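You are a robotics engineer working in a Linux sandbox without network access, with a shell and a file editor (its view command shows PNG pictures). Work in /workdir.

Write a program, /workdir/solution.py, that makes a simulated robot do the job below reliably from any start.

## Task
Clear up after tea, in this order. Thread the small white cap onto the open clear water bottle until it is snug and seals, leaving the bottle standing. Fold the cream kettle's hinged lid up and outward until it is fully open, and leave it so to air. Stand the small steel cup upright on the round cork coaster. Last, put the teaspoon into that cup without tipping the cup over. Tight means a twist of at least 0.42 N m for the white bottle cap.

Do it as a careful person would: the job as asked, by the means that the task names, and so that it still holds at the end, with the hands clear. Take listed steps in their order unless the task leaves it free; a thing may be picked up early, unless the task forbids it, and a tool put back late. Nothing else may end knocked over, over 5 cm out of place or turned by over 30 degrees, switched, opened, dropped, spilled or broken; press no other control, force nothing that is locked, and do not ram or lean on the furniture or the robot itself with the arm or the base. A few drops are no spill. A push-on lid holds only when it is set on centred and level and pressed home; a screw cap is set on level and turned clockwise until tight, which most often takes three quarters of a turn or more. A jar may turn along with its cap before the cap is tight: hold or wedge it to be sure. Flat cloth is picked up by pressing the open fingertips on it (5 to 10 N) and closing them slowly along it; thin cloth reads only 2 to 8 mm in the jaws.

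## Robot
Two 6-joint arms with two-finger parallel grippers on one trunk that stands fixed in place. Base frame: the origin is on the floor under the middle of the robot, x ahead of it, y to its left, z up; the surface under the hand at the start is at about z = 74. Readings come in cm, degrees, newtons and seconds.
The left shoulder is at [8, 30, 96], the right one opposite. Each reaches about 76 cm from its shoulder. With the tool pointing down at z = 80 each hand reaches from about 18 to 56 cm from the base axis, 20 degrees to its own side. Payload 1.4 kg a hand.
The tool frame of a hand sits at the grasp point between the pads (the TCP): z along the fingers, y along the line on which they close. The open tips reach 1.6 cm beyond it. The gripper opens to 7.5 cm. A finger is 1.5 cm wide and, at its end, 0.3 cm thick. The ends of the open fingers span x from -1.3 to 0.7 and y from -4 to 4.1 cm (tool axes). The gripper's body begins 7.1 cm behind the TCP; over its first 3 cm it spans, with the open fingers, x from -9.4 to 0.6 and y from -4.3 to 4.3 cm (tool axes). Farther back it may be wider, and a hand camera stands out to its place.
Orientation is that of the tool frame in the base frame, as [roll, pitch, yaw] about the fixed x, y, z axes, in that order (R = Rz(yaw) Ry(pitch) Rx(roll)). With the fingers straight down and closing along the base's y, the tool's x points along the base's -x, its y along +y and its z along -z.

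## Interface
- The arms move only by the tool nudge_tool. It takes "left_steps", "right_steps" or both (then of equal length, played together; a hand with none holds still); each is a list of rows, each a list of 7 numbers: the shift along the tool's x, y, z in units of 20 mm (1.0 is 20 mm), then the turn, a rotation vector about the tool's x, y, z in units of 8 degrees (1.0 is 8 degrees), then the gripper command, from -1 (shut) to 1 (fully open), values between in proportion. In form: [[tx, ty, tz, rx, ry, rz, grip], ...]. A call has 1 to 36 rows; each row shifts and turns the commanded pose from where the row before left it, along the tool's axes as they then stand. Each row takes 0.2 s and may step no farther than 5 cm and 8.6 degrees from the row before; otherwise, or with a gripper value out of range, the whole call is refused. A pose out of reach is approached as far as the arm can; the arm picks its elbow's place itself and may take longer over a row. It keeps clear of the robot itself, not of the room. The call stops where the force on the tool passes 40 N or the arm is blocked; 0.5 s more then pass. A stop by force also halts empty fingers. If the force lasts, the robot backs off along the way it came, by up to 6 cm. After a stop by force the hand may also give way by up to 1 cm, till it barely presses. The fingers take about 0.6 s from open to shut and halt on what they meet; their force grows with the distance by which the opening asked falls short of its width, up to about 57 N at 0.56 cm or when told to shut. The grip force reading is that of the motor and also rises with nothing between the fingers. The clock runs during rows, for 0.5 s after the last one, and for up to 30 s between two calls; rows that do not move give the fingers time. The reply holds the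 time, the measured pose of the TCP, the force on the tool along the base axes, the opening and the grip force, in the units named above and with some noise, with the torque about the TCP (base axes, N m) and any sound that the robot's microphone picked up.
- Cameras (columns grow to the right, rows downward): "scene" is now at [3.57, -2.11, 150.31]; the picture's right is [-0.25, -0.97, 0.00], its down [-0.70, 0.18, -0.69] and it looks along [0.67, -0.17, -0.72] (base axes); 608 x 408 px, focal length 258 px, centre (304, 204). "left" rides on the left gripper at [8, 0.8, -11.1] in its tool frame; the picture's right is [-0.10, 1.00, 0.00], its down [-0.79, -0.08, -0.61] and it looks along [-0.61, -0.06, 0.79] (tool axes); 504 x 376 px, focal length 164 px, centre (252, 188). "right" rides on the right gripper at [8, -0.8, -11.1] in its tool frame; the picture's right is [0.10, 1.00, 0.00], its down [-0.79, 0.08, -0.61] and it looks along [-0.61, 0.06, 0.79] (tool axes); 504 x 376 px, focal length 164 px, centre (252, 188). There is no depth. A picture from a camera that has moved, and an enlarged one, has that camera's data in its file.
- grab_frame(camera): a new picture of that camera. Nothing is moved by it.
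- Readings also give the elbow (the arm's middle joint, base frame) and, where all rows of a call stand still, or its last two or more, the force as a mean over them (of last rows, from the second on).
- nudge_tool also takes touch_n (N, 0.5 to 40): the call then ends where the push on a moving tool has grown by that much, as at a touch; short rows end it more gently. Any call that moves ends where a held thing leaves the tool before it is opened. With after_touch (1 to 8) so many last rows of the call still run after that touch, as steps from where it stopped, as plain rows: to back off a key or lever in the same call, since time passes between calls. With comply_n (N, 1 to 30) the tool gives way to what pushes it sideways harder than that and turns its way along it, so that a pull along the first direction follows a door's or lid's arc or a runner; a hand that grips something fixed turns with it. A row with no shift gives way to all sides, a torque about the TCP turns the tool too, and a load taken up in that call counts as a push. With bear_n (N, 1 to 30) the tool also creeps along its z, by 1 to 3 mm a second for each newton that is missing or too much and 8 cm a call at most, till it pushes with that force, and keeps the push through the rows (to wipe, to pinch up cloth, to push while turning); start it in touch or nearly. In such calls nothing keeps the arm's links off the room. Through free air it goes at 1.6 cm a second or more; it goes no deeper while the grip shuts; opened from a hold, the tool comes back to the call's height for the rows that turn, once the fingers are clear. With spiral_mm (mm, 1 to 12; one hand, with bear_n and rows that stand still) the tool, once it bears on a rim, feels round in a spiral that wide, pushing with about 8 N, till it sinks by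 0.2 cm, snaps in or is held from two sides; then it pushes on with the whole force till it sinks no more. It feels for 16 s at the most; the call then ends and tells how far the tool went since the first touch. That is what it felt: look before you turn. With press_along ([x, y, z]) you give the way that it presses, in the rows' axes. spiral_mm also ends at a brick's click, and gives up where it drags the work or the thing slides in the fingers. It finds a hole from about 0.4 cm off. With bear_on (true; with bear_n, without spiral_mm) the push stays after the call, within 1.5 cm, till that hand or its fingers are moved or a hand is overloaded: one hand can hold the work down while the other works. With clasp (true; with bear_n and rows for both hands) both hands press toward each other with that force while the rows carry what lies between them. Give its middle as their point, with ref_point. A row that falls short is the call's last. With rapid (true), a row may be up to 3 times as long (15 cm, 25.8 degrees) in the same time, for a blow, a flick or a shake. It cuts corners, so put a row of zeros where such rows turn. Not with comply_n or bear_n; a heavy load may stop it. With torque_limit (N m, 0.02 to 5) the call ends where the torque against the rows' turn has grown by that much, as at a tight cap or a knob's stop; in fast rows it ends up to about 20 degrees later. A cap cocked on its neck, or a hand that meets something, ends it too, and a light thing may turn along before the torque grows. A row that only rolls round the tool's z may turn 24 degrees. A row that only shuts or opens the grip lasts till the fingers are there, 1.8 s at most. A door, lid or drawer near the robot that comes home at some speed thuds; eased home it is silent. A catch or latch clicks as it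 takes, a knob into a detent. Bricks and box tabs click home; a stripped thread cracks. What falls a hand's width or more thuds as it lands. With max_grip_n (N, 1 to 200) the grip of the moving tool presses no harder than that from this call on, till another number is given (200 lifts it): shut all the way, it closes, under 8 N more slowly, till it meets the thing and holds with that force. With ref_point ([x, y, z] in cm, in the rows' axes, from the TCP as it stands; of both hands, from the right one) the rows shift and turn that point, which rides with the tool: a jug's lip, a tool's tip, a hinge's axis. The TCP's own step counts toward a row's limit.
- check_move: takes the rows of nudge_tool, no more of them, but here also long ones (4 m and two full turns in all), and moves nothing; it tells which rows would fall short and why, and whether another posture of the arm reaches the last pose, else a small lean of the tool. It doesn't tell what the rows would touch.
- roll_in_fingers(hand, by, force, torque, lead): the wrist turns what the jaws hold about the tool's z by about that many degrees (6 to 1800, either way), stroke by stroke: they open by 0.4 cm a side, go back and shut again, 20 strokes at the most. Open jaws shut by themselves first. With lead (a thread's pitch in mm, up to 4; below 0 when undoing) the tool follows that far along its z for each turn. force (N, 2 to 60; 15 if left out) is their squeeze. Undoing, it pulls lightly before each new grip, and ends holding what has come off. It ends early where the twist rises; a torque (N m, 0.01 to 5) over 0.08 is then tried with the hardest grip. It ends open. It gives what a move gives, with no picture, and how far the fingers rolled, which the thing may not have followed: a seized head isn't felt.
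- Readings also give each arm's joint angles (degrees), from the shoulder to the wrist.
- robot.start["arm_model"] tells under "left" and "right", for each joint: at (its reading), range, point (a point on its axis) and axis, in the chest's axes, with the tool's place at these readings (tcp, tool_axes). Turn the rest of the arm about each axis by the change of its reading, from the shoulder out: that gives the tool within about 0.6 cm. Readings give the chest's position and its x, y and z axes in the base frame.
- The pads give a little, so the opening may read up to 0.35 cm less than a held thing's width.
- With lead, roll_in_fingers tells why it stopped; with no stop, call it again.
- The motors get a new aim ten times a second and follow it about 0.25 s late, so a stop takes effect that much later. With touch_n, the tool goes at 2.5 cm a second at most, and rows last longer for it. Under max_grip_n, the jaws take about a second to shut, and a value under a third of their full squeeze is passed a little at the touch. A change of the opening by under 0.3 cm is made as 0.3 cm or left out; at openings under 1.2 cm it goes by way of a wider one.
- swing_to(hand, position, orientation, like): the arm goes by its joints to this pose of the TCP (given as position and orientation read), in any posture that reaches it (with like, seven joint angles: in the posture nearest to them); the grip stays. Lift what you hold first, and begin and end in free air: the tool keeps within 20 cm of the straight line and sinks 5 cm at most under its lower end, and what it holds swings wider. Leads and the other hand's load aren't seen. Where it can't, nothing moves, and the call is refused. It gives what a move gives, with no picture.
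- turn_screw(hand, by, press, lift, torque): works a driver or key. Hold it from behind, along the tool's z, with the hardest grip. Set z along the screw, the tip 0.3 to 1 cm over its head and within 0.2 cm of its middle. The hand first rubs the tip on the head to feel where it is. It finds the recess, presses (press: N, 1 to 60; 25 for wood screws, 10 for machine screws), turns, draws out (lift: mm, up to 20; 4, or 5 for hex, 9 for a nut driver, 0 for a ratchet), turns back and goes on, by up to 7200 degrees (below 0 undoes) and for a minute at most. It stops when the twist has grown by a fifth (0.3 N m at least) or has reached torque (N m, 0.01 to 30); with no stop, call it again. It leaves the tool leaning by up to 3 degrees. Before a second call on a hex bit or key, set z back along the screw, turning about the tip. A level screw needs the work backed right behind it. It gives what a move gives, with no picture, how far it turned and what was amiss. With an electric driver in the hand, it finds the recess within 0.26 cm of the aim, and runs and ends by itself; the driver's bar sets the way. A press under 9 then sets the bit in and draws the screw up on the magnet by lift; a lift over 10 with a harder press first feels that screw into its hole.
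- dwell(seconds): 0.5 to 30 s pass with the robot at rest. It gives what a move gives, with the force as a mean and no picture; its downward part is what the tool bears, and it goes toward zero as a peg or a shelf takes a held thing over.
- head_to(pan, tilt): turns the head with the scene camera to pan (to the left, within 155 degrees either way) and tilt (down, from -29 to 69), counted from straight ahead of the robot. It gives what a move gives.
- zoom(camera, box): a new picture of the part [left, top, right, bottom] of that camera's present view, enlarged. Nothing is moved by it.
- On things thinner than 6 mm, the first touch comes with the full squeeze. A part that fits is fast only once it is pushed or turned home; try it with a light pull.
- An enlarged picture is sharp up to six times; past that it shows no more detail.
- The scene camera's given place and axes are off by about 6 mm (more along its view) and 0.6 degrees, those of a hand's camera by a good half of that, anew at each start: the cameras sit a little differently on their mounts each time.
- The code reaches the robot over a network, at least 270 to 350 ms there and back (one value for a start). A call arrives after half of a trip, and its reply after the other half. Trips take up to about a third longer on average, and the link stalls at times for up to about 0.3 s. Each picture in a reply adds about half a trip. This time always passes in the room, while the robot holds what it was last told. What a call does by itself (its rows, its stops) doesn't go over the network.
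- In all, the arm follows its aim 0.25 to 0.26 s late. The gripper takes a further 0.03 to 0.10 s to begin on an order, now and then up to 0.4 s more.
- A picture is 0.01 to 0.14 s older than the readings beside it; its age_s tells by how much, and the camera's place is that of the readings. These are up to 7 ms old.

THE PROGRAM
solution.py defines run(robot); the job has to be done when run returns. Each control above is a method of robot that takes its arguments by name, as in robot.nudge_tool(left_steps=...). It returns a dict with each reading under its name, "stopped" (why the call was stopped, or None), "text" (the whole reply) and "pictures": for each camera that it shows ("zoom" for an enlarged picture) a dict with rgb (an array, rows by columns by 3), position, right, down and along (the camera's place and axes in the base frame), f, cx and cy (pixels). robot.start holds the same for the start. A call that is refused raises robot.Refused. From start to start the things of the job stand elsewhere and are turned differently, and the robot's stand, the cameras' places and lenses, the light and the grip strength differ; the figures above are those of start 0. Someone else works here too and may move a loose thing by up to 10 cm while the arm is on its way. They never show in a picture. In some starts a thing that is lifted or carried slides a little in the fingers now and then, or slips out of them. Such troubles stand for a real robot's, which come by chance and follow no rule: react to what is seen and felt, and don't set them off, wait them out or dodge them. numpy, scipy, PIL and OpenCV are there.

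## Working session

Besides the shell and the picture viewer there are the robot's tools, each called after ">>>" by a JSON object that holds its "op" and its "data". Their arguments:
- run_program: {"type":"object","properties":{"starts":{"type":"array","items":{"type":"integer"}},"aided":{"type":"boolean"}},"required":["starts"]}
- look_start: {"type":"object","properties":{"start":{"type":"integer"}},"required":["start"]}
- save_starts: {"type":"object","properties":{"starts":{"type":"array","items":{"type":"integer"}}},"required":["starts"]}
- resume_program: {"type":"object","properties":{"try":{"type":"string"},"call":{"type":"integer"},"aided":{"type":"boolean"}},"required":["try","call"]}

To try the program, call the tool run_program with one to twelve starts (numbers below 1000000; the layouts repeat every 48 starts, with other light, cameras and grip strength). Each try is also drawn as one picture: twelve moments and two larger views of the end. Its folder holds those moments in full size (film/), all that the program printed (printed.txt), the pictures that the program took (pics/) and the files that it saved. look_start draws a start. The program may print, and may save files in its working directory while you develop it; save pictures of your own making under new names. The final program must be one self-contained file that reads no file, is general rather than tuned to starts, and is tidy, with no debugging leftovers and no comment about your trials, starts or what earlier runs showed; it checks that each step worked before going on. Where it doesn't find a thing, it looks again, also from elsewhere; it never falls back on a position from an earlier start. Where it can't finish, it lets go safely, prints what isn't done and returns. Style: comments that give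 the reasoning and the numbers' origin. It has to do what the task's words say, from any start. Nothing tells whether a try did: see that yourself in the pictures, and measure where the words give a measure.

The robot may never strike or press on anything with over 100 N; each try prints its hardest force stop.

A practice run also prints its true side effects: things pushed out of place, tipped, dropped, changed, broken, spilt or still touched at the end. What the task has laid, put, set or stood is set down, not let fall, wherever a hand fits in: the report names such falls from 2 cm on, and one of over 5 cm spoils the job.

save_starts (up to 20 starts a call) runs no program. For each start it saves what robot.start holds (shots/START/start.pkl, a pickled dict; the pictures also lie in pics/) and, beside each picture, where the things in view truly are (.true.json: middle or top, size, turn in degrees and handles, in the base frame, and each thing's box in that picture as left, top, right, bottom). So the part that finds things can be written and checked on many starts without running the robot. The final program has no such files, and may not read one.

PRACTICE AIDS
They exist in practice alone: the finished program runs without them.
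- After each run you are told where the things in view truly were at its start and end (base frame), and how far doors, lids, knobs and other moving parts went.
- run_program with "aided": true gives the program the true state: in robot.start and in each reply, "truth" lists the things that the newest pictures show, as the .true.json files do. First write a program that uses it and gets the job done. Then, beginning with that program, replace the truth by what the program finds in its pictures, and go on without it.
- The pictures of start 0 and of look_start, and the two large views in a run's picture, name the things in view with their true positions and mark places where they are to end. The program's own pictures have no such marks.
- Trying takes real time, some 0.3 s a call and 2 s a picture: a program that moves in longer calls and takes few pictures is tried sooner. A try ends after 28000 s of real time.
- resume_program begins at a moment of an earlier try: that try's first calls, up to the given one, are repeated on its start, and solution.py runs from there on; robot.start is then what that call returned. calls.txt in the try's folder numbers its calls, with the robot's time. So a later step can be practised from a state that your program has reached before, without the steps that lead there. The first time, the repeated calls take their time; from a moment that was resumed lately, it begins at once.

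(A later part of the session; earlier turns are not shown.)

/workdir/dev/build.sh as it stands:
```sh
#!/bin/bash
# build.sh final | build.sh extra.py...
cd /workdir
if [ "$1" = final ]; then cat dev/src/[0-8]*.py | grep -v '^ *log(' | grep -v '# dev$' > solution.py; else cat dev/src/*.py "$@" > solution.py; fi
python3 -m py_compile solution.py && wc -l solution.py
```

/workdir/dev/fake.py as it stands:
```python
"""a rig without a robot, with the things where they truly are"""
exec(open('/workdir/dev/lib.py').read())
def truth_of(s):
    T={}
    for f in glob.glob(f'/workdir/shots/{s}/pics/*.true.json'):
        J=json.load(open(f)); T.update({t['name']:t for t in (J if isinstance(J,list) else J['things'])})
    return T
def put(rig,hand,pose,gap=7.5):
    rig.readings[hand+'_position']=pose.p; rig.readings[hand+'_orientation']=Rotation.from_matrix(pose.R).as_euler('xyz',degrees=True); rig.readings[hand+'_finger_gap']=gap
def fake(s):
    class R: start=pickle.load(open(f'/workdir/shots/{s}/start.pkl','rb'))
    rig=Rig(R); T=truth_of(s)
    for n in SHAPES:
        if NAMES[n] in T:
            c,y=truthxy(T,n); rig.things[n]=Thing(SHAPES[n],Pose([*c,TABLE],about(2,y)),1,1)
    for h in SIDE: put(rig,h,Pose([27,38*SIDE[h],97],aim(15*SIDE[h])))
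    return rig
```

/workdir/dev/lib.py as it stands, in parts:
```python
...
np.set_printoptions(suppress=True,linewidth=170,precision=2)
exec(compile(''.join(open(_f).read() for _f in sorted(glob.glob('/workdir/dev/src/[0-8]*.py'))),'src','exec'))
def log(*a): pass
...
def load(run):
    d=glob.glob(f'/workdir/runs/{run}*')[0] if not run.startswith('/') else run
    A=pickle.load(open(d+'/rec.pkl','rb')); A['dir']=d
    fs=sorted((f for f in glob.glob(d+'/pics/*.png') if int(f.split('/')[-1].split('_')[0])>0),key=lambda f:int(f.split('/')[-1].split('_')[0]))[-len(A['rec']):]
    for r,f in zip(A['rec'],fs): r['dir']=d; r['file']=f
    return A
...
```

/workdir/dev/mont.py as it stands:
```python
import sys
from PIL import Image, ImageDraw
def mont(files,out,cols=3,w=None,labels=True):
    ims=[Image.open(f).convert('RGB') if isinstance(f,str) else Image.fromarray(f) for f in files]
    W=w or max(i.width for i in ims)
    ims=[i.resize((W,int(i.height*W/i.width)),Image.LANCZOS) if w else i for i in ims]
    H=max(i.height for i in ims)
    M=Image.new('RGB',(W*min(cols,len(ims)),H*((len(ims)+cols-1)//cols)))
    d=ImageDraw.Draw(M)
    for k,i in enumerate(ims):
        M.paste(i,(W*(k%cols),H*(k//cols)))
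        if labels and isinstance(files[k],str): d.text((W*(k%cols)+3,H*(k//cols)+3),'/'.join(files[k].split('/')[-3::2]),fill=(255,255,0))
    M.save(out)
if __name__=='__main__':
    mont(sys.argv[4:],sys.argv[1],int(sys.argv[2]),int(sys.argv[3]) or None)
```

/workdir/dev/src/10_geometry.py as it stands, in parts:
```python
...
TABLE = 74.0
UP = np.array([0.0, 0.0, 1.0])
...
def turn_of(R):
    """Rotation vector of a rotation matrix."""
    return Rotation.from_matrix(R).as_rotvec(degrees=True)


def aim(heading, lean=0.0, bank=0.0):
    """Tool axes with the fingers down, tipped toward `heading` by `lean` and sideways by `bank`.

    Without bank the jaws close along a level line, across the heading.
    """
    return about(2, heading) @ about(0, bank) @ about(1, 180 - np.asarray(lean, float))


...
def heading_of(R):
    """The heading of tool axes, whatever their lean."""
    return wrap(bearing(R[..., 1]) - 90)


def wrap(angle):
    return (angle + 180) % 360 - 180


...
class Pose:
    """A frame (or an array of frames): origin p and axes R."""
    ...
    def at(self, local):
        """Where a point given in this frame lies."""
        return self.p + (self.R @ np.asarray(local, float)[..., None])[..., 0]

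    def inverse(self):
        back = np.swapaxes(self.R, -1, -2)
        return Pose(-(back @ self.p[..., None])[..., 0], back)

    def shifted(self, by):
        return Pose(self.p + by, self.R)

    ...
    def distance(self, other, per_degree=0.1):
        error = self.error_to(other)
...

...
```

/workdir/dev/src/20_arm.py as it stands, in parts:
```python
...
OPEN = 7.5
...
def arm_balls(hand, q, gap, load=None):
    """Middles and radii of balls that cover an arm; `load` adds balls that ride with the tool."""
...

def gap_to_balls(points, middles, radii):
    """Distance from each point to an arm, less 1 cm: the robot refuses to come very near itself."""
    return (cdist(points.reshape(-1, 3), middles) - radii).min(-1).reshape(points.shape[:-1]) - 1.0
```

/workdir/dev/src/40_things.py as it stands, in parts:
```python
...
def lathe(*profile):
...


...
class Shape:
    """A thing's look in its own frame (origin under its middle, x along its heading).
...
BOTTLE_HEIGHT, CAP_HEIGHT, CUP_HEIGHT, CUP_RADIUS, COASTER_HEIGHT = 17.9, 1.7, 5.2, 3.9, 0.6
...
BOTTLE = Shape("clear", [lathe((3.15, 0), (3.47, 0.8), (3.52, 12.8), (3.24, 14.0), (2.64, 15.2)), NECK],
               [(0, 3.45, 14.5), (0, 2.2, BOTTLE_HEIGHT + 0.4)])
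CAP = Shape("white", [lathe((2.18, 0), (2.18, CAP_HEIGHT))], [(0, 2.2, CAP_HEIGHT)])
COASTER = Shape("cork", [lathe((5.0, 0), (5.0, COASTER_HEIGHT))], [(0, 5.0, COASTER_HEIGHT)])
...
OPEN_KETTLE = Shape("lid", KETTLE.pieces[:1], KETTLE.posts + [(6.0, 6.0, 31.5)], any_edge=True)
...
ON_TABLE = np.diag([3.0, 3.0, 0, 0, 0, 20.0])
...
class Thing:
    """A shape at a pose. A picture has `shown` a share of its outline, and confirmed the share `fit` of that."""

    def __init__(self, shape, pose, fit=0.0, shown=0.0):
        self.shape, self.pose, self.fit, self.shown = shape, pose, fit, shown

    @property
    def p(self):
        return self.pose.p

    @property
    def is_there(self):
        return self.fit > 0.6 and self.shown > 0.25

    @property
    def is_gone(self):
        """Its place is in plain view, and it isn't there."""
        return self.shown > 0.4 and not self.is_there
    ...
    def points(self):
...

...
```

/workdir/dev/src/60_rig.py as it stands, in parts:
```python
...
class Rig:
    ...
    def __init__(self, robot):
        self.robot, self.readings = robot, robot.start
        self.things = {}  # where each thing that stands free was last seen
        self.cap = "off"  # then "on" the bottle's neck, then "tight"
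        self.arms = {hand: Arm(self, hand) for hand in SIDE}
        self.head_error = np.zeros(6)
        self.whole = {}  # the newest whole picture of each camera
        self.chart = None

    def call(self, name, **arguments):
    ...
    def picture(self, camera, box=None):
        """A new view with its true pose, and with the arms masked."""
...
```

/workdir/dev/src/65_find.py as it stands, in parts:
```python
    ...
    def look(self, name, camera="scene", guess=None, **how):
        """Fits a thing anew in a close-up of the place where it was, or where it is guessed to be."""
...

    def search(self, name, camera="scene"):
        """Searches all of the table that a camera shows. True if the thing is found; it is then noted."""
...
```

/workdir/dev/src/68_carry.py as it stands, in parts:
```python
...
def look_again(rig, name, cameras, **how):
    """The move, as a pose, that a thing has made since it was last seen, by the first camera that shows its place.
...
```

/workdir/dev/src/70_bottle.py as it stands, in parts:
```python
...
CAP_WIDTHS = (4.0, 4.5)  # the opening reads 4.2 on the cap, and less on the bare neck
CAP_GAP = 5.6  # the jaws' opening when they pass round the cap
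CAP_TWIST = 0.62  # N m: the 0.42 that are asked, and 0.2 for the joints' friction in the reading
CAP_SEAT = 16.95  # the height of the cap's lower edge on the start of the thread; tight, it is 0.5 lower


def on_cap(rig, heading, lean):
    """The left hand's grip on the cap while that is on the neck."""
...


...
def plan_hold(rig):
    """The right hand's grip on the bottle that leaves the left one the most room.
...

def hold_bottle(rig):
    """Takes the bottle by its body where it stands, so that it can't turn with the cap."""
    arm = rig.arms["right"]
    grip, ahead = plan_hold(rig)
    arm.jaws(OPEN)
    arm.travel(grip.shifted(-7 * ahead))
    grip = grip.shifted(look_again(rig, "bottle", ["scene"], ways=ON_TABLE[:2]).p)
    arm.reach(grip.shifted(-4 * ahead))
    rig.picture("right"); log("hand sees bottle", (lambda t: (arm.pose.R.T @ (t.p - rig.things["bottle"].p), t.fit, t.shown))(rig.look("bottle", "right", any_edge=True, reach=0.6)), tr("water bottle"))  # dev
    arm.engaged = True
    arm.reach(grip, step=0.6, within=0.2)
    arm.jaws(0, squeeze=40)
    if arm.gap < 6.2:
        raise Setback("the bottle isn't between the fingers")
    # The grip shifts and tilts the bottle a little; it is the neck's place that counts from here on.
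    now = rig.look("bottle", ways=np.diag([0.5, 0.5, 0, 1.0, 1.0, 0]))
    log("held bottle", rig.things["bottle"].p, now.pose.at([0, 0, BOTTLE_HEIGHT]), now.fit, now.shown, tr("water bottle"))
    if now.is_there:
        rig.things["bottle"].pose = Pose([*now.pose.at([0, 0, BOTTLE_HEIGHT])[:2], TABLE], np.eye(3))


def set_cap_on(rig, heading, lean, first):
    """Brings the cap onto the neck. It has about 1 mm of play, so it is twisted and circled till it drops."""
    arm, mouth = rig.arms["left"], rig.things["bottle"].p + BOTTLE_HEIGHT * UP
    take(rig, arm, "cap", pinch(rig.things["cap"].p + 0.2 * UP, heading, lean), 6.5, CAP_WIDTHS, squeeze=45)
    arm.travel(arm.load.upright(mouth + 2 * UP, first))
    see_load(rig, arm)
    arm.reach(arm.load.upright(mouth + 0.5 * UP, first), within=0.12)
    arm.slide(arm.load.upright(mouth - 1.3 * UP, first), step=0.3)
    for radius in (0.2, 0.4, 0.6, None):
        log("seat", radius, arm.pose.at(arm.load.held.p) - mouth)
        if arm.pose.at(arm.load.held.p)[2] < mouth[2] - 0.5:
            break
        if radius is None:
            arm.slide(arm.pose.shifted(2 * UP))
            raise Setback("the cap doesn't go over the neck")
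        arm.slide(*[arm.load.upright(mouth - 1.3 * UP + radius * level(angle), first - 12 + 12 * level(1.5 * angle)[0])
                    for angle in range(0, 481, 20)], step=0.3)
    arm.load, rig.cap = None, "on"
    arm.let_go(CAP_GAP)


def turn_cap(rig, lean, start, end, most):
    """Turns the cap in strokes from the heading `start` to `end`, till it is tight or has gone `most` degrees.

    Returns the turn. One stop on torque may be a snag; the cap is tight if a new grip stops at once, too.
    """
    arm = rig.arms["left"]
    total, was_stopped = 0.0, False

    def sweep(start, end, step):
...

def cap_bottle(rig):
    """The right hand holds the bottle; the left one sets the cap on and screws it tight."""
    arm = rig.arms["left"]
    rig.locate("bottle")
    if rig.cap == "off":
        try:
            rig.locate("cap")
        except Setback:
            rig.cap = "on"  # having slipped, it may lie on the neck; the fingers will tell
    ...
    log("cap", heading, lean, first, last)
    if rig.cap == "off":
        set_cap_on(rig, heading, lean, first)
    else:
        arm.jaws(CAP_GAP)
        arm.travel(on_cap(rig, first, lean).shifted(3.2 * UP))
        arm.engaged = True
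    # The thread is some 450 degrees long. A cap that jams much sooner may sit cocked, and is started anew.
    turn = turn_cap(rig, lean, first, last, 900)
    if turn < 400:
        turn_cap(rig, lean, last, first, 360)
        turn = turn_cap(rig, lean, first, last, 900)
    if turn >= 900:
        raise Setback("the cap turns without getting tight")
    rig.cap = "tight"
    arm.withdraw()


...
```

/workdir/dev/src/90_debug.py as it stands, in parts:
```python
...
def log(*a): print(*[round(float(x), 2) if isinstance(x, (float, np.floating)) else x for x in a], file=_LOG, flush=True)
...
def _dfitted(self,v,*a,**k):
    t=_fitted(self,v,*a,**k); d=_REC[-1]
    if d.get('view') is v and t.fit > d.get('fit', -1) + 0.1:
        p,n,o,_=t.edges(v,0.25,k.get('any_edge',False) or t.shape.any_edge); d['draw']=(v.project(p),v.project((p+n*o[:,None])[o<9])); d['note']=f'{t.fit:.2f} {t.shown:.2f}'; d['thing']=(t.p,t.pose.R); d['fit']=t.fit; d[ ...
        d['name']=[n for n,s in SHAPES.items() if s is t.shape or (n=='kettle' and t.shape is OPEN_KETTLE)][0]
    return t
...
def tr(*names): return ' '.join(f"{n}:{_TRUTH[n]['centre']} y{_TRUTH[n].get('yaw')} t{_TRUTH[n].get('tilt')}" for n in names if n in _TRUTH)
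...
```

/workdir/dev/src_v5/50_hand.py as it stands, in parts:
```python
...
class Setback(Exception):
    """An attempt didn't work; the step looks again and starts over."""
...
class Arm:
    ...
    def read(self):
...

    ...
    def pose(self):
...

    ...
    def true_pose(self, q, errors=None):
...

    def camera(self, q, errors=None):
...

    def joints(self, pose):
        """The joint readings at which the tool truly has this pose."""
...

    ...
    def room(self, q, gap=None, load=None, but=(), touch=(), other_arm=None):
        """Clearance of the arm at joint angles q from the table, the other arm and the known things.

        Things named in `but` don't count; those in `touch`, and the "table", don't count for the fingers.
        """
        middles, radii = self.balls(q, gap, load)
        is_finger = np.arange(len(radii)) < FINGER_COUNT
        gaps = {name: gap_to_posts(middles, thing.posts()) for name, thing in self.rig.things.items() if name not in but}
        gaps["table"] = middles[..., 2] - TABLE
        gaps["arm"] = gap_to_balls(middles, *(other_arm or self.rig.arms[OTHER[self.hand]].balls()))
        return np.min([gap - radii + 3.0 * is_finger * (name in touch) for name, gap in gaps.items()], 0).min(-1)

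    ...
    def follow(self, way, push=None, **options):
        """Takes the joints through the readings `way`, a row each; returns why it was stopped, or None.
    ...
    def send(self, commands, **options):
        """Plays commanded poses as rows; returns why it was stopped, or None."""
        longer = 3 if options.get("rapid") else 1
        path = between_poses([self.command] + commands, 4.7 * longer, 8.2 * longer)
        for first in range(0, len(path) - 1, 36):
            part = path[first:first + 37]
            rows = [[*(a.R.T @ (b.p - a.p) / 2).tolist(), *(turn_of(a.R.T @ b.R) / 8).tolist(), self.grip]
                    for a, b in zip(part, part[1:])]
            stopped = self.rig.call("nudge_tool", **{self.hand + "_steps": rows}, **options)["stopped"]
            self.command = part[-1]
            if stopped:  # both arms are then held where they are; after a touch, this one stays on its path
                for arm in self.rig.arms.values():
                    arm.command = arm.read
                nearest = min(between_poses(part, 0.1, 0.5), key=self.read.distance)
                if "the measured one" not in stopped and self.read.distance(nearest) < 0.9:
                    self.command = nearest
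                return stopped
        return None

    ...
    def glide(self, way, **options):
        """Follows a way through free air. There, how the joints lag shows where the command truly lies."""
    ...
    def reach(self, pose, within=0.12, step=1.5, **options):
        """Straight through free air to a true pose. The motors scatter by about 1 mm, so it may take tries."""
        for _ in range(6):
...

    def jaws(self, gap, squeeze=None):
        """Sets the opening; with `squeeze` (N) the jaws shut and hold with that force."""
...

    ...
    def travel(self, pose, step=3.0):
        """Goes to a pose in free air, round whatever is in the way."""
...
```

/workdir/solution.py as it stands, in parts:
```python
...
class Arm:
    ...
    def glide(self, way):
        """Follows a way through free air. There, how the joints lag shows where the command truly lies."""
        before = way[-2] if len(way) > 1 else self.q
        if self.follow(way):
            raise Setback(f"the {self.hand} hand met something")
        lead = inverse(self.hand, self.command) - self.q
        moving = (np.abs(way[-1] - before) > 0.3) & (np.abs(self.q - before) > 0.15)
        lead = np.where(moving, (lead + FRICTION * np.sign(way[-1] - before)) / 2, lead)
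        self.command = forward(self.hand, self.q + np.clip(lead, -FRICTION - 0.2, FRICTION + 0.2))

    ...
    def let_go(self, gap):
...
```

>>> {"op": "run_program", "data": {"starts": [0]}}

```text
start 0: the program ran to its end; ended at 55 s after 150 calls; force stops 0; side effects: none; picture: runs/028_start0/film.png
truly, at the start (base frame, cm): water bottle middle [45.2, 2.3, 82.9], turned 82.0 degrees; kettle lid middle [65.2, -9.9, 93.9], turned to -0.0 degrees (shut 0.0, open 82.0); steel cup middle [46.9, -33.3, 76.6], turned 36.0 degrees; coaster middle [47.6, -8.7, 74.3], turned 169.0 degrees; teaspoon middle [36.5, -13.0, 74.7], turned 81.0 degrees; white bottle cap middle [54.9, 16.0, 74.8], turned -180.0 degrees; wipe pack lid middle [69.5, 36.5, 79.0], turned to -0.0 degrees (shut 0.0, open 150.0); wet wipe pack middle [69.5, 36.5, 76.6], turned 112.0 degrees; battery middle [55.5, -56.0, 74.5], turned 90.0 degrees; battery middle [58.0, -56.0, 74.5], turned -100.0 degrees; kettle switch middle [70.4, -19.7, 76.2], turned to -0.0 degrees (shut 0.0, open 14.0); kettle middle [68.0, -10.0, 83.8], turned 0.0 degrees; drying cloth middle [72.9, -42.2, 74.1], its own corners [[83.5, -26.3, 74.2], [57.9, -31.3, 74.5], [62.7, -57.2, 74.1], [88.2, -52.1, 74.3]], 100% lying open; used battery box middle [53.0, -65.5, 76.2], turned -180.0 degrees
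truly, at the end (base frame, cm): water bottle middle [45.2, 2.3, 82.9], turned 82.0 degrees; kettle lid middle [65.2, -9.9, 93.9], turned to -0.0 degrees (shut 0.0, open 82.0); steel cup middle [46.9, -33.3, 76.6], turned 36.0 degrees; coaster middle [47.6, -8.7, 74.3], turned 169.0 degrees; teaspoon middle [36.5, -13.0, 74.7], turned 81.0 degrees; white bottle cap middle [54.9, 16.0, 74.8], turned -180.0 degrees; wipe pack lid middle [69.5, 36.5, 79.0], turned to -0.0 degrees (shut 0.0, open 150.0); wet wipe pack middle [69.5, 36.5, 76.6], turned 112.0 degrees; battery middle [55.5, -56.0, 74.5], turned 90.0 degrees; battery middle [58.0, -56.0, 74.5], turned -100.0 degrees; kettle switch middle [70.4, -19.7, 76.2], turned to -0.0 degrees (shut 0.0, open 14.0); kettle middle [68.0, -10.0, 83.8], turned 0.0 degrees; drying cloth middle [72.9, -42.2, 74.1], its own corners [[83.5, -26.3, 74.2], [57.9, -31.3, 74.5], [62.7, -57.2, 74.1], [88.2, -52.1, 74.3]], 100% lying open; used battery box middle [53.0, -65.5, 76.2], turned -180.0 degrees
truly, parts that move: kettle lid turns from 0 (shut) to 82 (open) degrees: -0 at the start, -0 to -0 on the way, -0 at the end; wipe pack lid turns from 0 (shut) to 150 (open) degrees: -0 at the start, -0 to -0 on the way, -0 at the end; kettle switch turns from 0 (shut) to 14 (open) degrees: -0 at the start, -0 to -0 on the way, -0 at the end
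```

```bash
cd /workdir && cat > dev/t30.py <<'E'
exec(open('/workdir/dev/lib.py').read())
import re
out=pickle.load(open(glob.glob('/workdir/runs/028_start0/**/probe.pkl',recursive=True)[0],'rb'))
for o in out[:4]: print(o)
E
python3 dev/t30.py | cut -c1-900
```

```text
(36.53681121103337, np.float64(10.091172890374361), -16.290112879370874, 86.73650832636923, 34, "right hand would fall short: row 25, 26, 27, 28, 29, 30, 31, 32, 33, 34 (row 25: the arm would meet the robot's body; short by 1.2 cm and 0.0 degrees; no clear posture reaches the last pose from here)")
(77.60133719665743, np.float64(38.471558137114165), -33.3464532054159, 94.33080149952055, 20, 'every row is in reach')
(22.404688238126802, np.float64(75.08638101690374), 10.021880357803155, 83.44940143367891, 34, "right hand would fall short: row 14, 15, 16, 17, 18, 19, 20, 21, 22, 23, 24, 25, 26, 27, 28, 29, 30, 31, 32, 33, 34 (row 14: the arm would meet the robot's body; short by 0.4 cm and 0.0 degrees; no clear posture reaches the last pose from here)")
(-9.115238859233507, np.float64(36.12480098835151), -28.04806325175378, 91.3402643773625, 29, "right hand would fall short: row 16, 17, 18, 19, 20, 21, 22, 23, 24, 25, 26, 27, 28, 29 (row 16: the arm would meet the robot's body; short by 1.1 cm and 0.0 degrees; no clear posture reaches the last pose from here)")
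```

```bash
cd /workdir && cat > dev/t30.py <<'E'
exec(open('/workdir/dev/lib.py').read())
import re
out=pickle.load(open(glob.glob('/workdir/runs/028_start0/**/probe.pkl',recursive=True)[0],'rb'))
hit=[];free=[]
for h,l,y,z,last,r in out:
    m=re.search(r"row (\d+): the arm would meet the robot's body; short by ([\d.]+)",r)
    if m and int(m[1])>1:
        x=42-(int(m[1])-1)+float(m[2]); hit.append(inverse('right',Pose([x,y,z],aim(h,l))))
    elif r.startswith('every'): free.append(inverse('right',Pose([42-last+1,y,z],aim(h,l))))
    else: print(r[:150])
hit=np.array(hit);free=np.array(free); print(len(hit),len(free))
def gaps(q,x0,z1,y1=40):
    m,r=arm_balls('right',q,7.5); keep=np.ones(len(r),bool); keep[[-3,-4,-5]]=0
    d=np.stack([m[...,0]-x0,m[...,2]-z1],-1)
    g=np.linalg.norm(np.maximum(d,0),axis=-1)+np.minimum(d.max(-1),0)-r
    return np.where(keep,g,99)
f=least_squares(lambda p: gaps(hit,*p).min(-1),[10,90],loss='soft_l1',f_scale=0.5); print(f.x)
g=gaps(hit,*f.x); print(np.sort(g.min(-1)).round(1)); print(np.sort(gaps(free,*f.x).min(-1)).round(1)[:20])
m,r=arm_balls('right',hit,7.5)
for k in np.argsort(g.min(-1))[list(range(5))+list(range(-14,0))]: b=g[k].argmin(); print(g[k].min().round(1),b,m[k,b],r[b],hit[k].round(0))
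E
python3 dev/t30.py | cut -c1-900
```

```text
right hand would fall short: row 8, 9, 10, 11, 12, 13, 14, 15, 16, 17, 18, 19, 20, 21, 22, 23, 24, 25, 26, 27, 28 (row 8: the arm would meet the other
100 49
[15.42 87.69]
[-2.4 -2.3 -2.2 -2.1 -2.  -1.9 -1.9 -1.8 -1.5 -1.3 -1.3 -1.2 -1.2 -1.2 -1.2 -1.1 -1.  -1.  -1.  -1.  -1.  -1.  -0.9 -0.9 -0.8 -0.8 -0.8 -0.7 -0.7 -0.7 -0.6 -0.6 -0.6
 -0.6 -0.6 -0.6 -0.5 -0.5 -0.3 -0.3 -0.3 -0.3 -0.2 -0.2 -0.2 -0.2 -0.2 -0.1 -0.1  0.   0.1  0.1  0.1  0.1  0.2  0.3  0.3  0.3  0.4  0.4  0.5  0.5  0.5  0.5  0.5  0.5
  0.5  0.5  0.6  0.6  0.6  0.6  0.6  0.7  0.7  0.8  0.8  1.   1.   1.   1.1  1.1  1.1  1.2  1.3  1.7  2.1  2.5  2.9  3.   3.5  3.5  3.9  4.3  4.4  5.   5.9  6.1  7.1
  9. ]
[-1.4 -0.8 -0.8 -0.1 -0.1 -0.   0.3  0.4  0.6  0.6  0.7  0.7  0.8  0.9  0.9  0.9  0.9  1.   1.3  1.3]
-2.4 19 [12.68  0.44 87.43] 2.1 [ 72.  24. 116.   4.  15.  19.]
-2.3 19 [ 11.54 -25.45  87.52] 2.1 [ 27. -61. 172.  15.  24.  17.]
-2.2 19 [10.09  3.64 87.59] 2.1 [ 71.  34. 103.  27.  17.  44.]
-2.1 30 [16.06  4.27 89.47] 4.0 [ 74.  32. 127.  28.  83.  97.]
-2.0 19 [ 6.95 -6.39 87.77] 2.1 [ 67.   9. 137.  20.  24.  59.]
2.1 19 [ 3.14  4.63 91.88] 2.1 [ 98.   7. 133. -38.  44.   9.]
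2.5 0 [ 14.25 -33.34  90.87] 0.7 [-14. -33. 141.  73. -10. -96.]
2.9 19 [ 13.57 -27.19  92.69] 2.1 [ 17. -81. 165.  21. -23.  -6.]
3.0 19 [ 12.79 -25.46  92.81] 2.1 [ 17.  -2. 147.  31.   1.  11.]
3.5 0 [ 18.63 -21.36  90.42] 0.7 [ 15. -40. 147.  51. -10. -23.]
3.5 0 [  9.17 -17.73  91.94] 0.7 [ 12. -56. 154.  68. -48. -70.]
3.9 19 [  9.07 -21.48  93.66] 2.1 [ 69. -67. 161.  19.  25.  10.]
4.3 1 [ 14.41 -30.33  92.67] 0.7 [ 19. -43. 141.  73.   5.  28.]
4.4 1 [ 16.94 -26.13  92.55] 0.7 [ 71. -42. 146.  71.  42.  82.]
5.0 0 [ 12.9  -18.72  93.42] 0.7 [ 39. -41. 139.  64.  -7. -19.]
5.9 19 [ 14.58 -30.71  95.7 ] 2.1 [-16. -11. 143.  38.   1.   8.]
6.1 19 [ 14.31 -25.84  95.88] 2.1 [ 10. -34. 148.  32.  11.  16.]
7.1 0 [ 14.23 -17.37  95.54] 0.7 [ 50. -38. 132.  80.  12.  64.]
9.0 1 [  8.77 -10.13  97.38] 0.7 [ 80.  -6. 109.  81.  14. 105.]
```

```bash
cd /workdir && cat >> dev/t30.py <<'E'
print()
g=gaps(hit,16,87.5); gm=g.min(-1); b=g.argmin(-1)
for k in np.unique(b): print(k,np.sort(gm[b==k]).round(1))
print(gaps(np.array([72,41,113,-28,66,40.]),16,87.5).min())
E
python3 dev/t30.py | tail -14 | cut -c1-400
```

```text
0 [-1.2 -0.8  1.9  2.7  3.2  3.7  4.5  5.2  7.3]
1 [4.4 9.2]
2 [-0.5 -0. ]
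4 [-1.1 -0.9 -0.7  0.2  0.8]
5 [5.6]
6 [-0.9 -0.7 -0.6 -0.6 -0.5 -0.4 -0.1]
8 [-1.4 -1.1 -0.9 -0.8 -0.7 -0.4]
15 [-1.6 -1.6]
19 [-2.2 -2.1 -2.1 -2.  -1.9 -1.8 -1.7 -1.7 -1.6 -1.6 -1.6 -1.4 -1.3 -1.3 -1.3 -1.2 -1.1 -1.1 -1.  -1.  -0.9 -0.8 -0.8 -0.7 -0.7 -0.7 -0.5 -0.5 -0.5 -0.4 -0.4 -0.4 -0.3
 -0.3 -0.3 -0.2 -0.1 -0.1 -0.1 -0.1 -0.1 -0.1 -0.   0.   0.   0.   0.1  0.2  0.4  0.4  0.5  0.6  0.8  0.9  1.2  1.2  1.5  2.3  3.1  3.2  4.1  6.3]
20 [-1.1 -0.1  0.6]
30 [-2.]
1.9603524017868876
```

```bash
cd /workdir && for f in runs/02[3-7]*/log.txt; do echo "$f $(grep -c 'out of reach' $f)"; done; grep -h "out of reach" runs/02[3-7]*/log.txt | sed 's/.*out of reach//' | sed 's/row [0-9, ]*//g; s/[0-9.]* cm and [0-9.]* degrees//' | sort | uniq -c | sort -rn | head; grep -h "out of reach" runs/027*/log.txt | cut -c1-330 | head -20
```

```text
runs/023_start0/log.txt 0
runs/023_start1/log.txt 1
runs/023_start3/log.txt 0
runs/024_start10/log.txt 0
runs/024_start11/log.txt 14
runs/024_start12/log.txt 0
runs/024_start13/log.txt 0
runs/024_start2/log.txt 0
runs/024_start3/log.txt 0
runs/024_start4/log.txt 0
runs/024_start5/log.txt 0
runs/024_start6/log.txt 0
runs/024_start7/log.txt 0
runs/024_start8/log.txt 0
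runs/024_start9/log.txt 1
runs/025_start35/log.txt 0
runs/026_start11/log.txt 0
runs/026_start12/log.txt 0
runs/026_start2/log.txt 0
runs/026_start3/log.txt 0
runs/026_start4/log.txt 0
runs/026_start5/log.txt 7
runs/027_start3/log.txt 2
     21 , approached as far as the arm can: (: the arm would meet the robot's body; short by )
      4 , approached as far as the arm can: (: joint 4 at its end (1 is at the shoulder); short by )
  #485 898.6 l n=8 [48.09  7.92 98.87] F [-8.1, 2.3, -4.7] T [-0.26, -0.53, 0.03] g 7.49 0.0  left hand out of reach, approached as far as the arm can: row 8 (row 8: joint 4 at its end (1 is at the shoulder); short by 0.9 cm and 0.0 degrees)
  #534 991.7 l n=7 [47.89  7.48 99.11] F [4.8, -2.7, 0.6] T [-0.26, -0.44, 0.1] g 7.49 0.2  left hand out of reach, approached as far as the arm can: row 7 (row 7: joint 4 at its end (1 is at the shoulder); short by 0.8 cm and 0.0 degrees)
```

```bash
cd /workdir && cp -r dev/src dev/src_v6 && python3 - <<'E'
import re
def sub(f,a,b,n=1):
    s=open('dev/src/'+f).read(); assert s.count(a)>=1,(f,a); open('dev/src/'+f,'w').write(s.replace(a,b) if n==0 else s.replace(a,b,n))
sub('20_arm.py','''def gap_to_balls(''','''def gap_to_trunk(points):
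    """Distance from each point to the beam that carries the arms; check_move shows where that ends."""
    beyond = points[..., [0, 2]] - [16.0, 87.5]
    return np.linalg.norm(np.maximum(beyond, 0), axis=-1) + np.minimum(beyond.max(-1), 0)


def gap_to_balls(''')
sub('50_hand.py','''        gaps["table"] = middles[..., 2] - TABLE
''','''        gaps["table"], gaps["trunk"] = middles[..., 2] - TABLE, gap_to_trunk(middles)
''')
sub('50_hand.py','from the table, the other arm and the known things.','from the table, the robot itself and the known things.')
sub('50_hand.py','''            stopped = self.rig.call("nudge_tool", **{self.hand + "_steps": rows}, **options)["stopped"]
            self.command = part[-1]
''','''            reply = self.rig.call("nudge_tool", **{self.hand + "_steps": rows}, **options)
            stopped = reply["stopped"]
            self.command = self.read if "out of reach" in reply["text"] else part[-1]
''')
sub('50_hand.py','''        if self.follow(way):
            raise Setback(f"the {self.hand} hand met something")
''','''        if self.follow(way) or self.pose.distance(self.true_pose(way[-1])) > 2:
            raise Setback(f"the {self.hand} hand was held up on its way")
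''')
E
python3 dev/t18.py | cut -c1-200; grep -n "out of reach" -B1 -A3 runs/027_start3/log.txt | cut -c1-220 | head -12
```

```text
0 hold 94.0 85.0 11.4 0.9 -0.7 cap [   0.   20.    0. -100.] 2.0 | lid ['3.0', '0.9', '2.1', '2.4'] | right -60.0 0.0 -1.0 0.0 1.9 | left 180.0 20.0 -180.0 2.3 3.4
1 hold 22.0 79.0 10.0 1.6 -1.1 cap [ 60.   0.  85. -40.] 2.0 | lid ['3.0', '0.9', '2.5', '2.4'] | right -45.0 0.0 -1.0 0.0 2.9 | right 180.0 0.0 -90.0 3.0 5.8
2 hold 54.0 91.0 12.7 0.9 -0.3 cap [-30.  40.  20. -75.] 2.0 | lid ['3.0', '0.9', '1.9', '2.4'] | right -15.0 0.0 -1.0 0.0 2.6 | right 0.0 0.0 120.0 2.6 4.5
3 hold 78.0 85.0 11.4 1.2 -0.8 cap [  50.    5.  -40. -145.] 1.9 | lid ['3.0', '0.8', '2.2', '2.4'] | right -30.0 0.0 -1.0 0.0 2.9 | right 180.0 0.0 150.0 2.9 3.8
4 hold 38.0 79.0 10.0 1.6 -1.1 cap [-40.   0. 100. -25.] 2.0 | lid ['3.0', '0.9', '2.5', '2.4'] | left 15.0 0.0 1.0 60.0 2.3 | left 180.0 -5.0 75.0 1.9 4.8
5 hold 30.0 79.0 10.0 1.2 -1.2 cap [  0.   0.  85. -40.] 2.0 | lid ['3.0', '0.9', '2.5', '2.4'] | right 0.0 0.0 1.0 45.0 2.2 | left 180.0 0.0 90.0 2.5 2.7
6 hold 54.0 91.0 12.7 1.5 -0.9 cap [-10.  20.  35. -90.] 2.0 | lid ['2.9', '0.7', '2.1', '2.4'] | right -45.0 0.0 -1.0 0.0 2.6 | left 180.0 5.0 90.0 3.0 5.2
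7 hold 46.0 91.0 12.7 1.5 -0.9 cap [-30.  15.  30. -95.] 2.0 | lid ['3.0', '0.9', '2.5', '2.4'] | right 45.0 0.0 1.0 75.0 2.9 | right 180.0 0.0 -120.0 0.8 5.2
8 hold 14.0 91.0 12.7 1.3 0.7 cap [-70.  35. -15. -65.] 2.0 | lid ['3.0', '0.9', '2.5', '2.4'] | right -30.0 0.0 -1.0 0.0 2.4 | left 180.0 0.0 90.0 2.5 2.8
9 hold 6.0 79.0 10.0 1.2 -1.0 cap [ 60.   0.  70. -55.] 1.9 | lid ['3.0', '0.9', '2.5', '2.4'] | right 0.0 0.0 1.0 15.0 2.9 | left 180.0 0.0 90.0 3.0 3.1
10 hold 38.0 91.0 12.7 1.2 0.2 cap [-50.  40.   5. -60.] 2.0 | lid ['3.0', '0.9', '2.5', '2.4'] | right 0.0 0.0 1.0 75.0 2.9 | left 180.0 0.0 90.0 1.7 4.0
11 hold 22.0 79.0 10.0 1.4 -1.1 cap [-50.   0.  85. -40.] 2.0 | lid ['3.0', '0.9', '2.5', '2.4'] | right 0.0 0.0 1.0 30.0 2.9 | left 180.0 0.0 90.0 3.0 4.0
12 hold 46.0 91.0 12.7 0.9 0.3 cap [-60.  40.  10. -55.] 2.0 | lid ['3.0', '0.9', '2.5', '2.4'] | right -75.0 0.0 -1.0 0.0 2.6 | right 180.0 0.0 -105.0 2.8 3.2
13 hold 78.0 91.0 12.7 1.5 -0.9 cap [  0.  20.  35. -85.] 2.0 | lid ['2.9', '0.7', '2.1', '2.3'] | right -15.0 20.0 -1.0 0.0 2.0 | right 180.0 0.0 -120.0 1.6 5.7
14 hold 22.0 79.0 10.0 1.6 -1.1 cap [ 60.   0.  85. -40.] 2.0 | lid ['3.0', '0.9', '2.5', '2.4'] | right -30.0 0.0 -1.0 0.0 2.7 | right 0.0 5.0 150.0 2.2 5.9
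15 hold 14.0 91.0 12.7 1.5 0.3 cap [-50.  20.  -5. -95.] 1.2 | lid ['3.0', '0.9', '2.5', '2.4'] | right 30.0 0.0 1.0 0.0 2.9 | right 0.0 0.0 -60.0 2.6 7.5
16 hold 22.0 79.0 10.0 1.6 -1.1 cap [ 60.   0.  85. -40.] 2.0 | lid ['3.0', '0.9', '2.5', '2.4'] | right -60.0 0.0 -1.0 0.0 2.1 | right 180.0 0.0 -105.0 3.0 6.3
17 hold 102.0 85.0 11.4 1.0 -1.1 cap [   0.    5.  -15. -140.] 2.0 | lid ['3.0', '0.9', '2.5', '2.4'] | right -30.0 0.0 -1.0 0.0 2.0 | right 0.0 0.0 120.0 2.6 2.1
18 hold 102.0 91.0 12.7 1.0 1.0 cap [-70.  50.  25. -90.] 0.7 | lid ['3.0', '0.9', '2.5', '2.4'] | right -45.0 0.0 -1.0 0.0 2.9 | right 180.0 0.0 150.0 3.0 6.1
19 hold 78.0 91.0 12.7 0.9 -0.8 cap [  0.  20.  30. -85.] 2.0 | lid ['3.0', '0.9', '2.0', '2.4'] | right 0.0 0.0 1.0 75.0 2.9 | right 180.0 0.0 -90.0 1.2 5.1
20 hold 70.0 85.0 11.4 0.9 -0.3 cap [   0.   30.  -20. -100.] 2.0 | lid ['3.0', '0.7', '2.4', '2.4'] | right -45.0 0.0 -1.0 0.0 2.9 | right 180.0 0.0 135.0 2.0 3.0
21 hold 86.0 91.0 12.7 1.1 -1.0 cap [ 10.  10.  30. -90.] 2.0 | lid ['3.0', '0.8', '2.2', '1.8'] | right -60.0 0.0 -1.0 15.0 2.9 | right 180.0 0.0 -105.0 2.2 4.1
22 hold 54.0 91.0 12.7 1.2 -0.6 cap [-10.  30.  25. -80.] 2.0 | lid ['3.0', '0.8', '1.7', '2.4'] | right -30.0 0.0 -1.0 0.0 2.9 | right 180.0 0.0 -105.0 2.7 4.6
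23 hold 38.0 91.0 12.7 1.5 0.1 cap [-40.  40.   5. -65.] 2.0 | lid ['3.0', '0.9', '2.4', '2.4'] | right -45.0 0.0 -1.0 0.0 2.4 | right 0.0 0.0 135.0 2.6 4.2
24 hold 78.0 91.0 12.7 1.5 -0.9 cap [  0.  20.  35. -85.] 2.0 | lid ['3.0', '0.9', '2.2', '2.4'] | right -60.0 0.0 -1.0 0.0 2.4 | left 180.0 0.0 165.0 3.0 4.8
25 hold 14.0 91.0 12.7 1.1 0.6 cap [-60.  35. -15. -65.] 2.0 | lid ['3.0', '0.9', '2.5', '2.4'] | right -60.0 0.0 -1.0 0.0 2.4 | right 180.0 0.0 120.0 2.1 3.1
26 hold 118.0 79.0 10.0 1.5 -1.0 cap [   0.   10.   -5. -120.] 2.0 | lid ['3.0', '0.9', '2.5', '2.4'] | right 0.0 15.0 -1.0 0.0 2.4 | right 180.0 5.0 -105.0 2.9 2.3
27 hold 6.0 79.0 10.0 1.6 0.4 cap [ 50.   5.  65. -55.] 0.6 | lid ['3.0', '0.9', '2.5', '2.4'] | right -15.0 0.0 -1.0 0.0 2.4 | left 180.0 0.0 135.0 3.0 5.2
28 hold 110.0 85.0 11.4 1.1 -1.1 cap [   0.    5.  -10. -130.] 2.0 | lid ['3.0', '0.9', '2.5', '2.4'] | right 0.0 0.0 1.0 45.0 2.9 | right 180.0 15.0 -105.0 2.1 2.5
29 hold 54.0 79.0 10.0 1.3 -1.1 cap [  0.   0. 100. -15.] 2.0 | lid ['3.0', '0.9', '2.5', '2.4'] | right 60.0 0.0 1.0 30.0 2.5 | right 180.0 -5.0 -75.0 2.3 3.7
30 hold 70.0 91.0 12.7 1.5 -0.4 cap [-60.  40.  35. -75.] 2.0 | lid ['3.0', '0.9', '2.0', '2.4'] | right 0.0 0.0 -1.0 0.0 2.9 | right 180.0 0.0 -105.0 2.8 4.8
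31 hold 78.0 91.0 12.7 1.5 -0.9 cap [  0.  15.  35. -80.] 2.0 | lid ['3.0', '0.8', '2.5', '2.4'] | right -30.0 0.0 -1.0 0.0 2.6 | right 0.0 0.0 120.0 2.3 5.0
32 hold 54.0 91.0 12.7 0.9 0.2 cap [-50.  40.  15. -50.] 2.0 | lid ['3.0', '0.9', '2.0', '2.4'] | right -60.0 0.0 -1.0 0.0 2.9 | right 180.0 25.0 -90.0 2.0 4.4
33 hold 38.0 79.0 10.0 1.3 -1.1 cap [  0.   5.  95. -30.] 2.0 | lid ['3.0', '0.9', '2.5', '2.4'] | right -75.0 0.0 -1.0 0.0 2.0 | left 180.0 0.0 105.0 2.0 3.3
34 hold 30.0 91.0 12.7 1.5 -0.1 cap [-50.  10.  50. -75.] 1.1 | lid ['3.0', '0.9', '2.5', '2.4'] | right -60.0 0.0 -1.0 0.0 2.3 | left 180.0 0.0 105.0 2.7 6.6
35 hold 110.0 85.0 11.4 0.8 -1.1 cap [   0.    5.  -10. -130.] 2.0 | lid ['3.0', '0.9', '2.5', '2.4'] | right -15.0 0.0 -1.0 0.0 1.9 | left 180.0 25.0 75.0 1.6 2.1
472-  #484 896.2 l n=1 [46.47  6.85 93.  ] F [-4.6, 2.7, -2.4] T [-0.07, -0.02, 0.04] g 7.49 0.1  
473:  #485 898.6 l n=8 [48.09  7.92 98.87] F [-8.1, 2.3, -4.7] T [-0.26, -0.53, 0.03] g 7.49 0.0  left hand out of reach, approached as far as the arm can: row 8 (row 8: joint 4 at its end (1 is at the shoulder); short b
474-  #486 899.7 r n=1 [46.52  7.98 86.48] F [0.4, 0.1, -0.2] T [-0.01, -0.05, 0.04] g 6.47 37.3  
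475-  #487 901.0 r n=1 [46.52  7.9  86.45] F [0.3, 1.0, -0.3] T [-0.03, 0.02, 0.09] g 7.49 0.9  
476-  #488 903.4 r n=8 [39.46  7.19 86.04] F [2.1, 2.3, -5.2] T [0.04, 0.0, 0.07] g 7.49 0.0  
--
525-  #533 989.4 l n=1 [46.7   6.86 92.86] F [-5.3, 2.0, -1.0] T [-0.04, -0.04, 0.06] g 7.49 0.0  
526:  #534 991.7 l n=7 [47.89  7.48 99.11] F [4.8, -2.7, 0.6] T [-0.26, -0.44, 0.1] g 7.49 0.2  left hand out of reach, approached as far as the arm can: row 7 (row 7: joint 4 at its end (1 is at the shoulder); short by 
527-  #535 992.8 r n=1 [46.21  7.81 85.24] F [-0.2, 0.1, -0.2] T [0.01, 0.01, -0.02] g 6.6 33.9  
528-  #536 994.0 r n=1 [46.2   7.73 85.27] F [0.0, -0.3, 0.5] T [0.09, 0.02, 0.08] g 7.49 0.0  
529-  #537 996.5 r n=8 [39.34  9.07 85.4 ] F [1.2, 0.8, 0.4] T [-0.02, 0.03, 0.12] g 7.49 0.1  
```

```bash
cd /workdir && python3 - <<'E'
def sub(f,a,b):
    s=open('dev/src/'+f).read(); assert s.count(a)==1,(f,a,s.count(a)); open('dev/src/'+f,'w').write(s.replace(a,b))
s=open('dev/src/70_bottle.py').read()
a=s.index('def hold_bottle'); b=s.index('def set_cap_on')
s=s[:a]+'''def hold_bottle(rig):
    """Takes the bottle by its body where it stands, so that it can't turn with the cap.

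    The open jaws pass it with 3 mm a side. The calibration is less sure than that for a level hand,
    so the last word on the grip is with the hand's own camera.
    """
    arm = rig.arms["right"]
    grip, ahead = plan_hold(rig)
    arm.jaws(OPEN)
    arm.travel(grip.shifted(-7 * ahead))
    grip = grip.shifted(look_again(rig, "bottle", ["scene"], ways=ON_TABLE[:2]).p)
    arm.reach(grip.shifted(-4 * ahead))
    rig.picture("right")
    axes = np.array([ahead, np.cross(UP, ahead), UP])
    ways = np.block([[axes * [[1], [1], [0.7]], 0 * axes], [0 * axes[:2], 1.5 * axes[:2]]])
    seen = rig.look("bottle", "right", ways=ways, reach=0.8, any_edge=True)
    log("hand sees bottle", axes @ (seen.pose.at(11 * UP) - rig.things["bottle"].pose.at(11 * UP)), turn_of(seen.pose.R @ rig.things["bottle"].pose.R.T), seen.fit, seen.shown, tr("water bottle"))
    if seen.is_there:
        grip = seen.pose @ rig.things["bottle"].pose.inverse() @ grip
        arm.reach(grip.shifted(-4 * ahead))
    elif np.linalg.norm(look_again(rig, "bottle", ["scene"], ways=ON_TABLE[:2]).p) > 0.3:
        raise Setback("the bottle isn't before the fingers")
    arm.engaged = True
    arm.reach(grip, step=0.6, within=0.2)
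    arm.jaws(0, squeeze=40)
    if arm.gap < 6.2:
        raise Setback("the bottle isn't between the fingers")
    # The grip shifts and tilts the bottle a little; it is the neck's place that counts from here on.
    now = rig.look("bottle", ways=np.diag([0.5, 0.5, 0, 1.0, 1.0, 0]))
    log("held bottle", rig.things["bottle"].p, now.pose.at([0, 0, BOTTLE_HEIGHT]), now.fit, now.shown, tr("water bottle"))
    if now.is_there and now.fit > 0.8:
        rig.things["bottle"].pose = Pose([*now.pose.at([0, 0, BOTTLE_HEIGHT])[:2], TABLE], np.eye(3))


'''+s[b:]
a=s.index('def turn_cap'); b=s.index('def cap_bottle')
s=s[:a]+'''def stroke(rig, lean, start, end):
    """Takes the cap at the heading `start` and turns it toward `end`. Returns the turn, and whether it got tight.

    The twist rises by 0.03 N m a degree once the cap is home, and from about 1.1 N m the cap would roll
    out of the fingers. So it is read after each piece of the stroke, and the pieces shrink as it nears its mark.
    """
    arm = rig.arms["left"]

    def sweep(start, end, step):
        return arm.joints(on_cap(rig, np.linspace(start, end, int(abs(end - start) / step) + 2), lean))[1:]

    arm.glide(sweep(heading_of(arm.pose.R), start, 6))
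    arm.reach(on_cap(rig, start, lean))
    arm.jaws(0, squeeze=45)
    if arm.gap < CAP_WIDTHS[0]:
        rig.cap = "off"
        raise Setback("the cap isn't on the neck")
    way, heading, twist = np.sign(end - start), start, 0.0
    push = [0, 0, -3, 0, 0, 0] if way < 0 else None  # 3 N help the thread to take
    while (end - heading) * way > 1 and twist < CAP_TWIST + 0.15 * (way > 0):
        before, heading = heading, heading + way * min(np.clip((CAP_TWIST + 0.1 - twist) / 0.035, 4, 20), abs(end - heading))
        if arm.follow(sweep(before, heading, 3), push=push):
            raise Setback("the left hand lost its hold on the cap")
        twist = -way * arm.torque[2]
    turn = abs(wrap(heading_of(arm.pose.R) - start))
    log("stroke", way, turn, twist, arm.pose.p - on_cap(rig, heading_of(arm.pose.R), lean).p, arm.gap, tr("water bottle", "white bottle cap"))
    arm.let_go(CAP_GAP)
    return turn, twist >= CAP_TWIST


def tighten(rig, lean, first, last):
    """Turns the cap clockwise till it is tight. One high twist may be a snag, so a new grip has to meet it at once, too."""
    was_tight = False
    while rig.cap_turn < 900:
        turn, is_tight = stroke(rig, lean, first, last)
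        if is_tight and was_tight and turn < 35:
            return
        rig.cap_turn, was_tight = rig.cap_turn + turn, is_tight
    rig.cap_turn = 0.0
    raise Setback("the cap turns without getting tight")


'''+s[b:]
open('dev/src/70_bottle.py','w').write(s)
sub('70_bottle.py','''    turn = turn_cap(rig, lean, first, last, 900)
    if turn < 400:
        turn_cap(rig, lean, last, first, 360)
        turn = turn_cap(rig, lean, first, last, 900)
    if turn >= 900:
        raise Setback("the cap turns without getting tight")
''','''    tighten(rig, lean, first, last)
    if rig.cap_turn < 400:
        for _ in range(int(rig.cap_turn / (first - last)) + 2):
            stroke(rig, lean, last, first)
        rig.cap_turn = 0.0
        tighten(rig, lean, first, last)
''')
sub('70_bottle.py','''    arm.load, rig.cap = None, "on"
''','''    arm.load, rig.cap, rig.cap_turn = None, "on", 0.0
    rig.things["bottle"].shape = CAPPED_BOTTLE
''')
sub('70_bottle.py','CAP_TWIST = 0.62  # N m: the 0.42 that are asked, and 0.2 for the joints\' friction in the reading','CAP_TWIST = 0.72  # N m: the 0.42 that are asked, up to 0.15 of joint friction in the reading, and as much to spare')
sub('70_bottle.py','''CAP_SEAT = 16.95  # the height of the cap's lower edge on the start of the thread; tight, it is 0.5 lower
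''','')
sub('40_things.py','''CAP = Shape(''','''CAP_SEAT = 16.95  # the height of the cap's lower edge on the start of the thread; tight, it is 0.5 lower
CAPPED_BOTTLE = Shape("clear", BOTTLE.pieces + [lathe((2.18, CAP_SEAT - 0.5), (2.18, CAP_SEAT + 1.2))], BOTTLE.posts)
CAP = Shape(''')
sub('50_hand.py','''    @property
    def force(self):
        return np.array(self.rig.readings[self.hand + "_force"])
''','''    @property
    def torque(self):
        return self.rig.readings[self.hand + "_ft_torque"]
''')
sub('60_rig.py','''        self.arms = {hand''','''        self.cap_turn = 0.0  # how far it has been screwed on
        self.arms = {hand''')
sub('90_debug.py',"if s is t.shape or (n=='kettle' and t.shape is OPEN_KETTLE)][0]","if s is t.shape or (n=='kettle' and t.shape is OPEN_KETTLE) or (n=='bottle' and t.shape is CAPPED_BOTTLE)][0]")
E
grep -n "\.force" dev/src/*.py; dev/build.sh
```

```text
1743 solution.py
```

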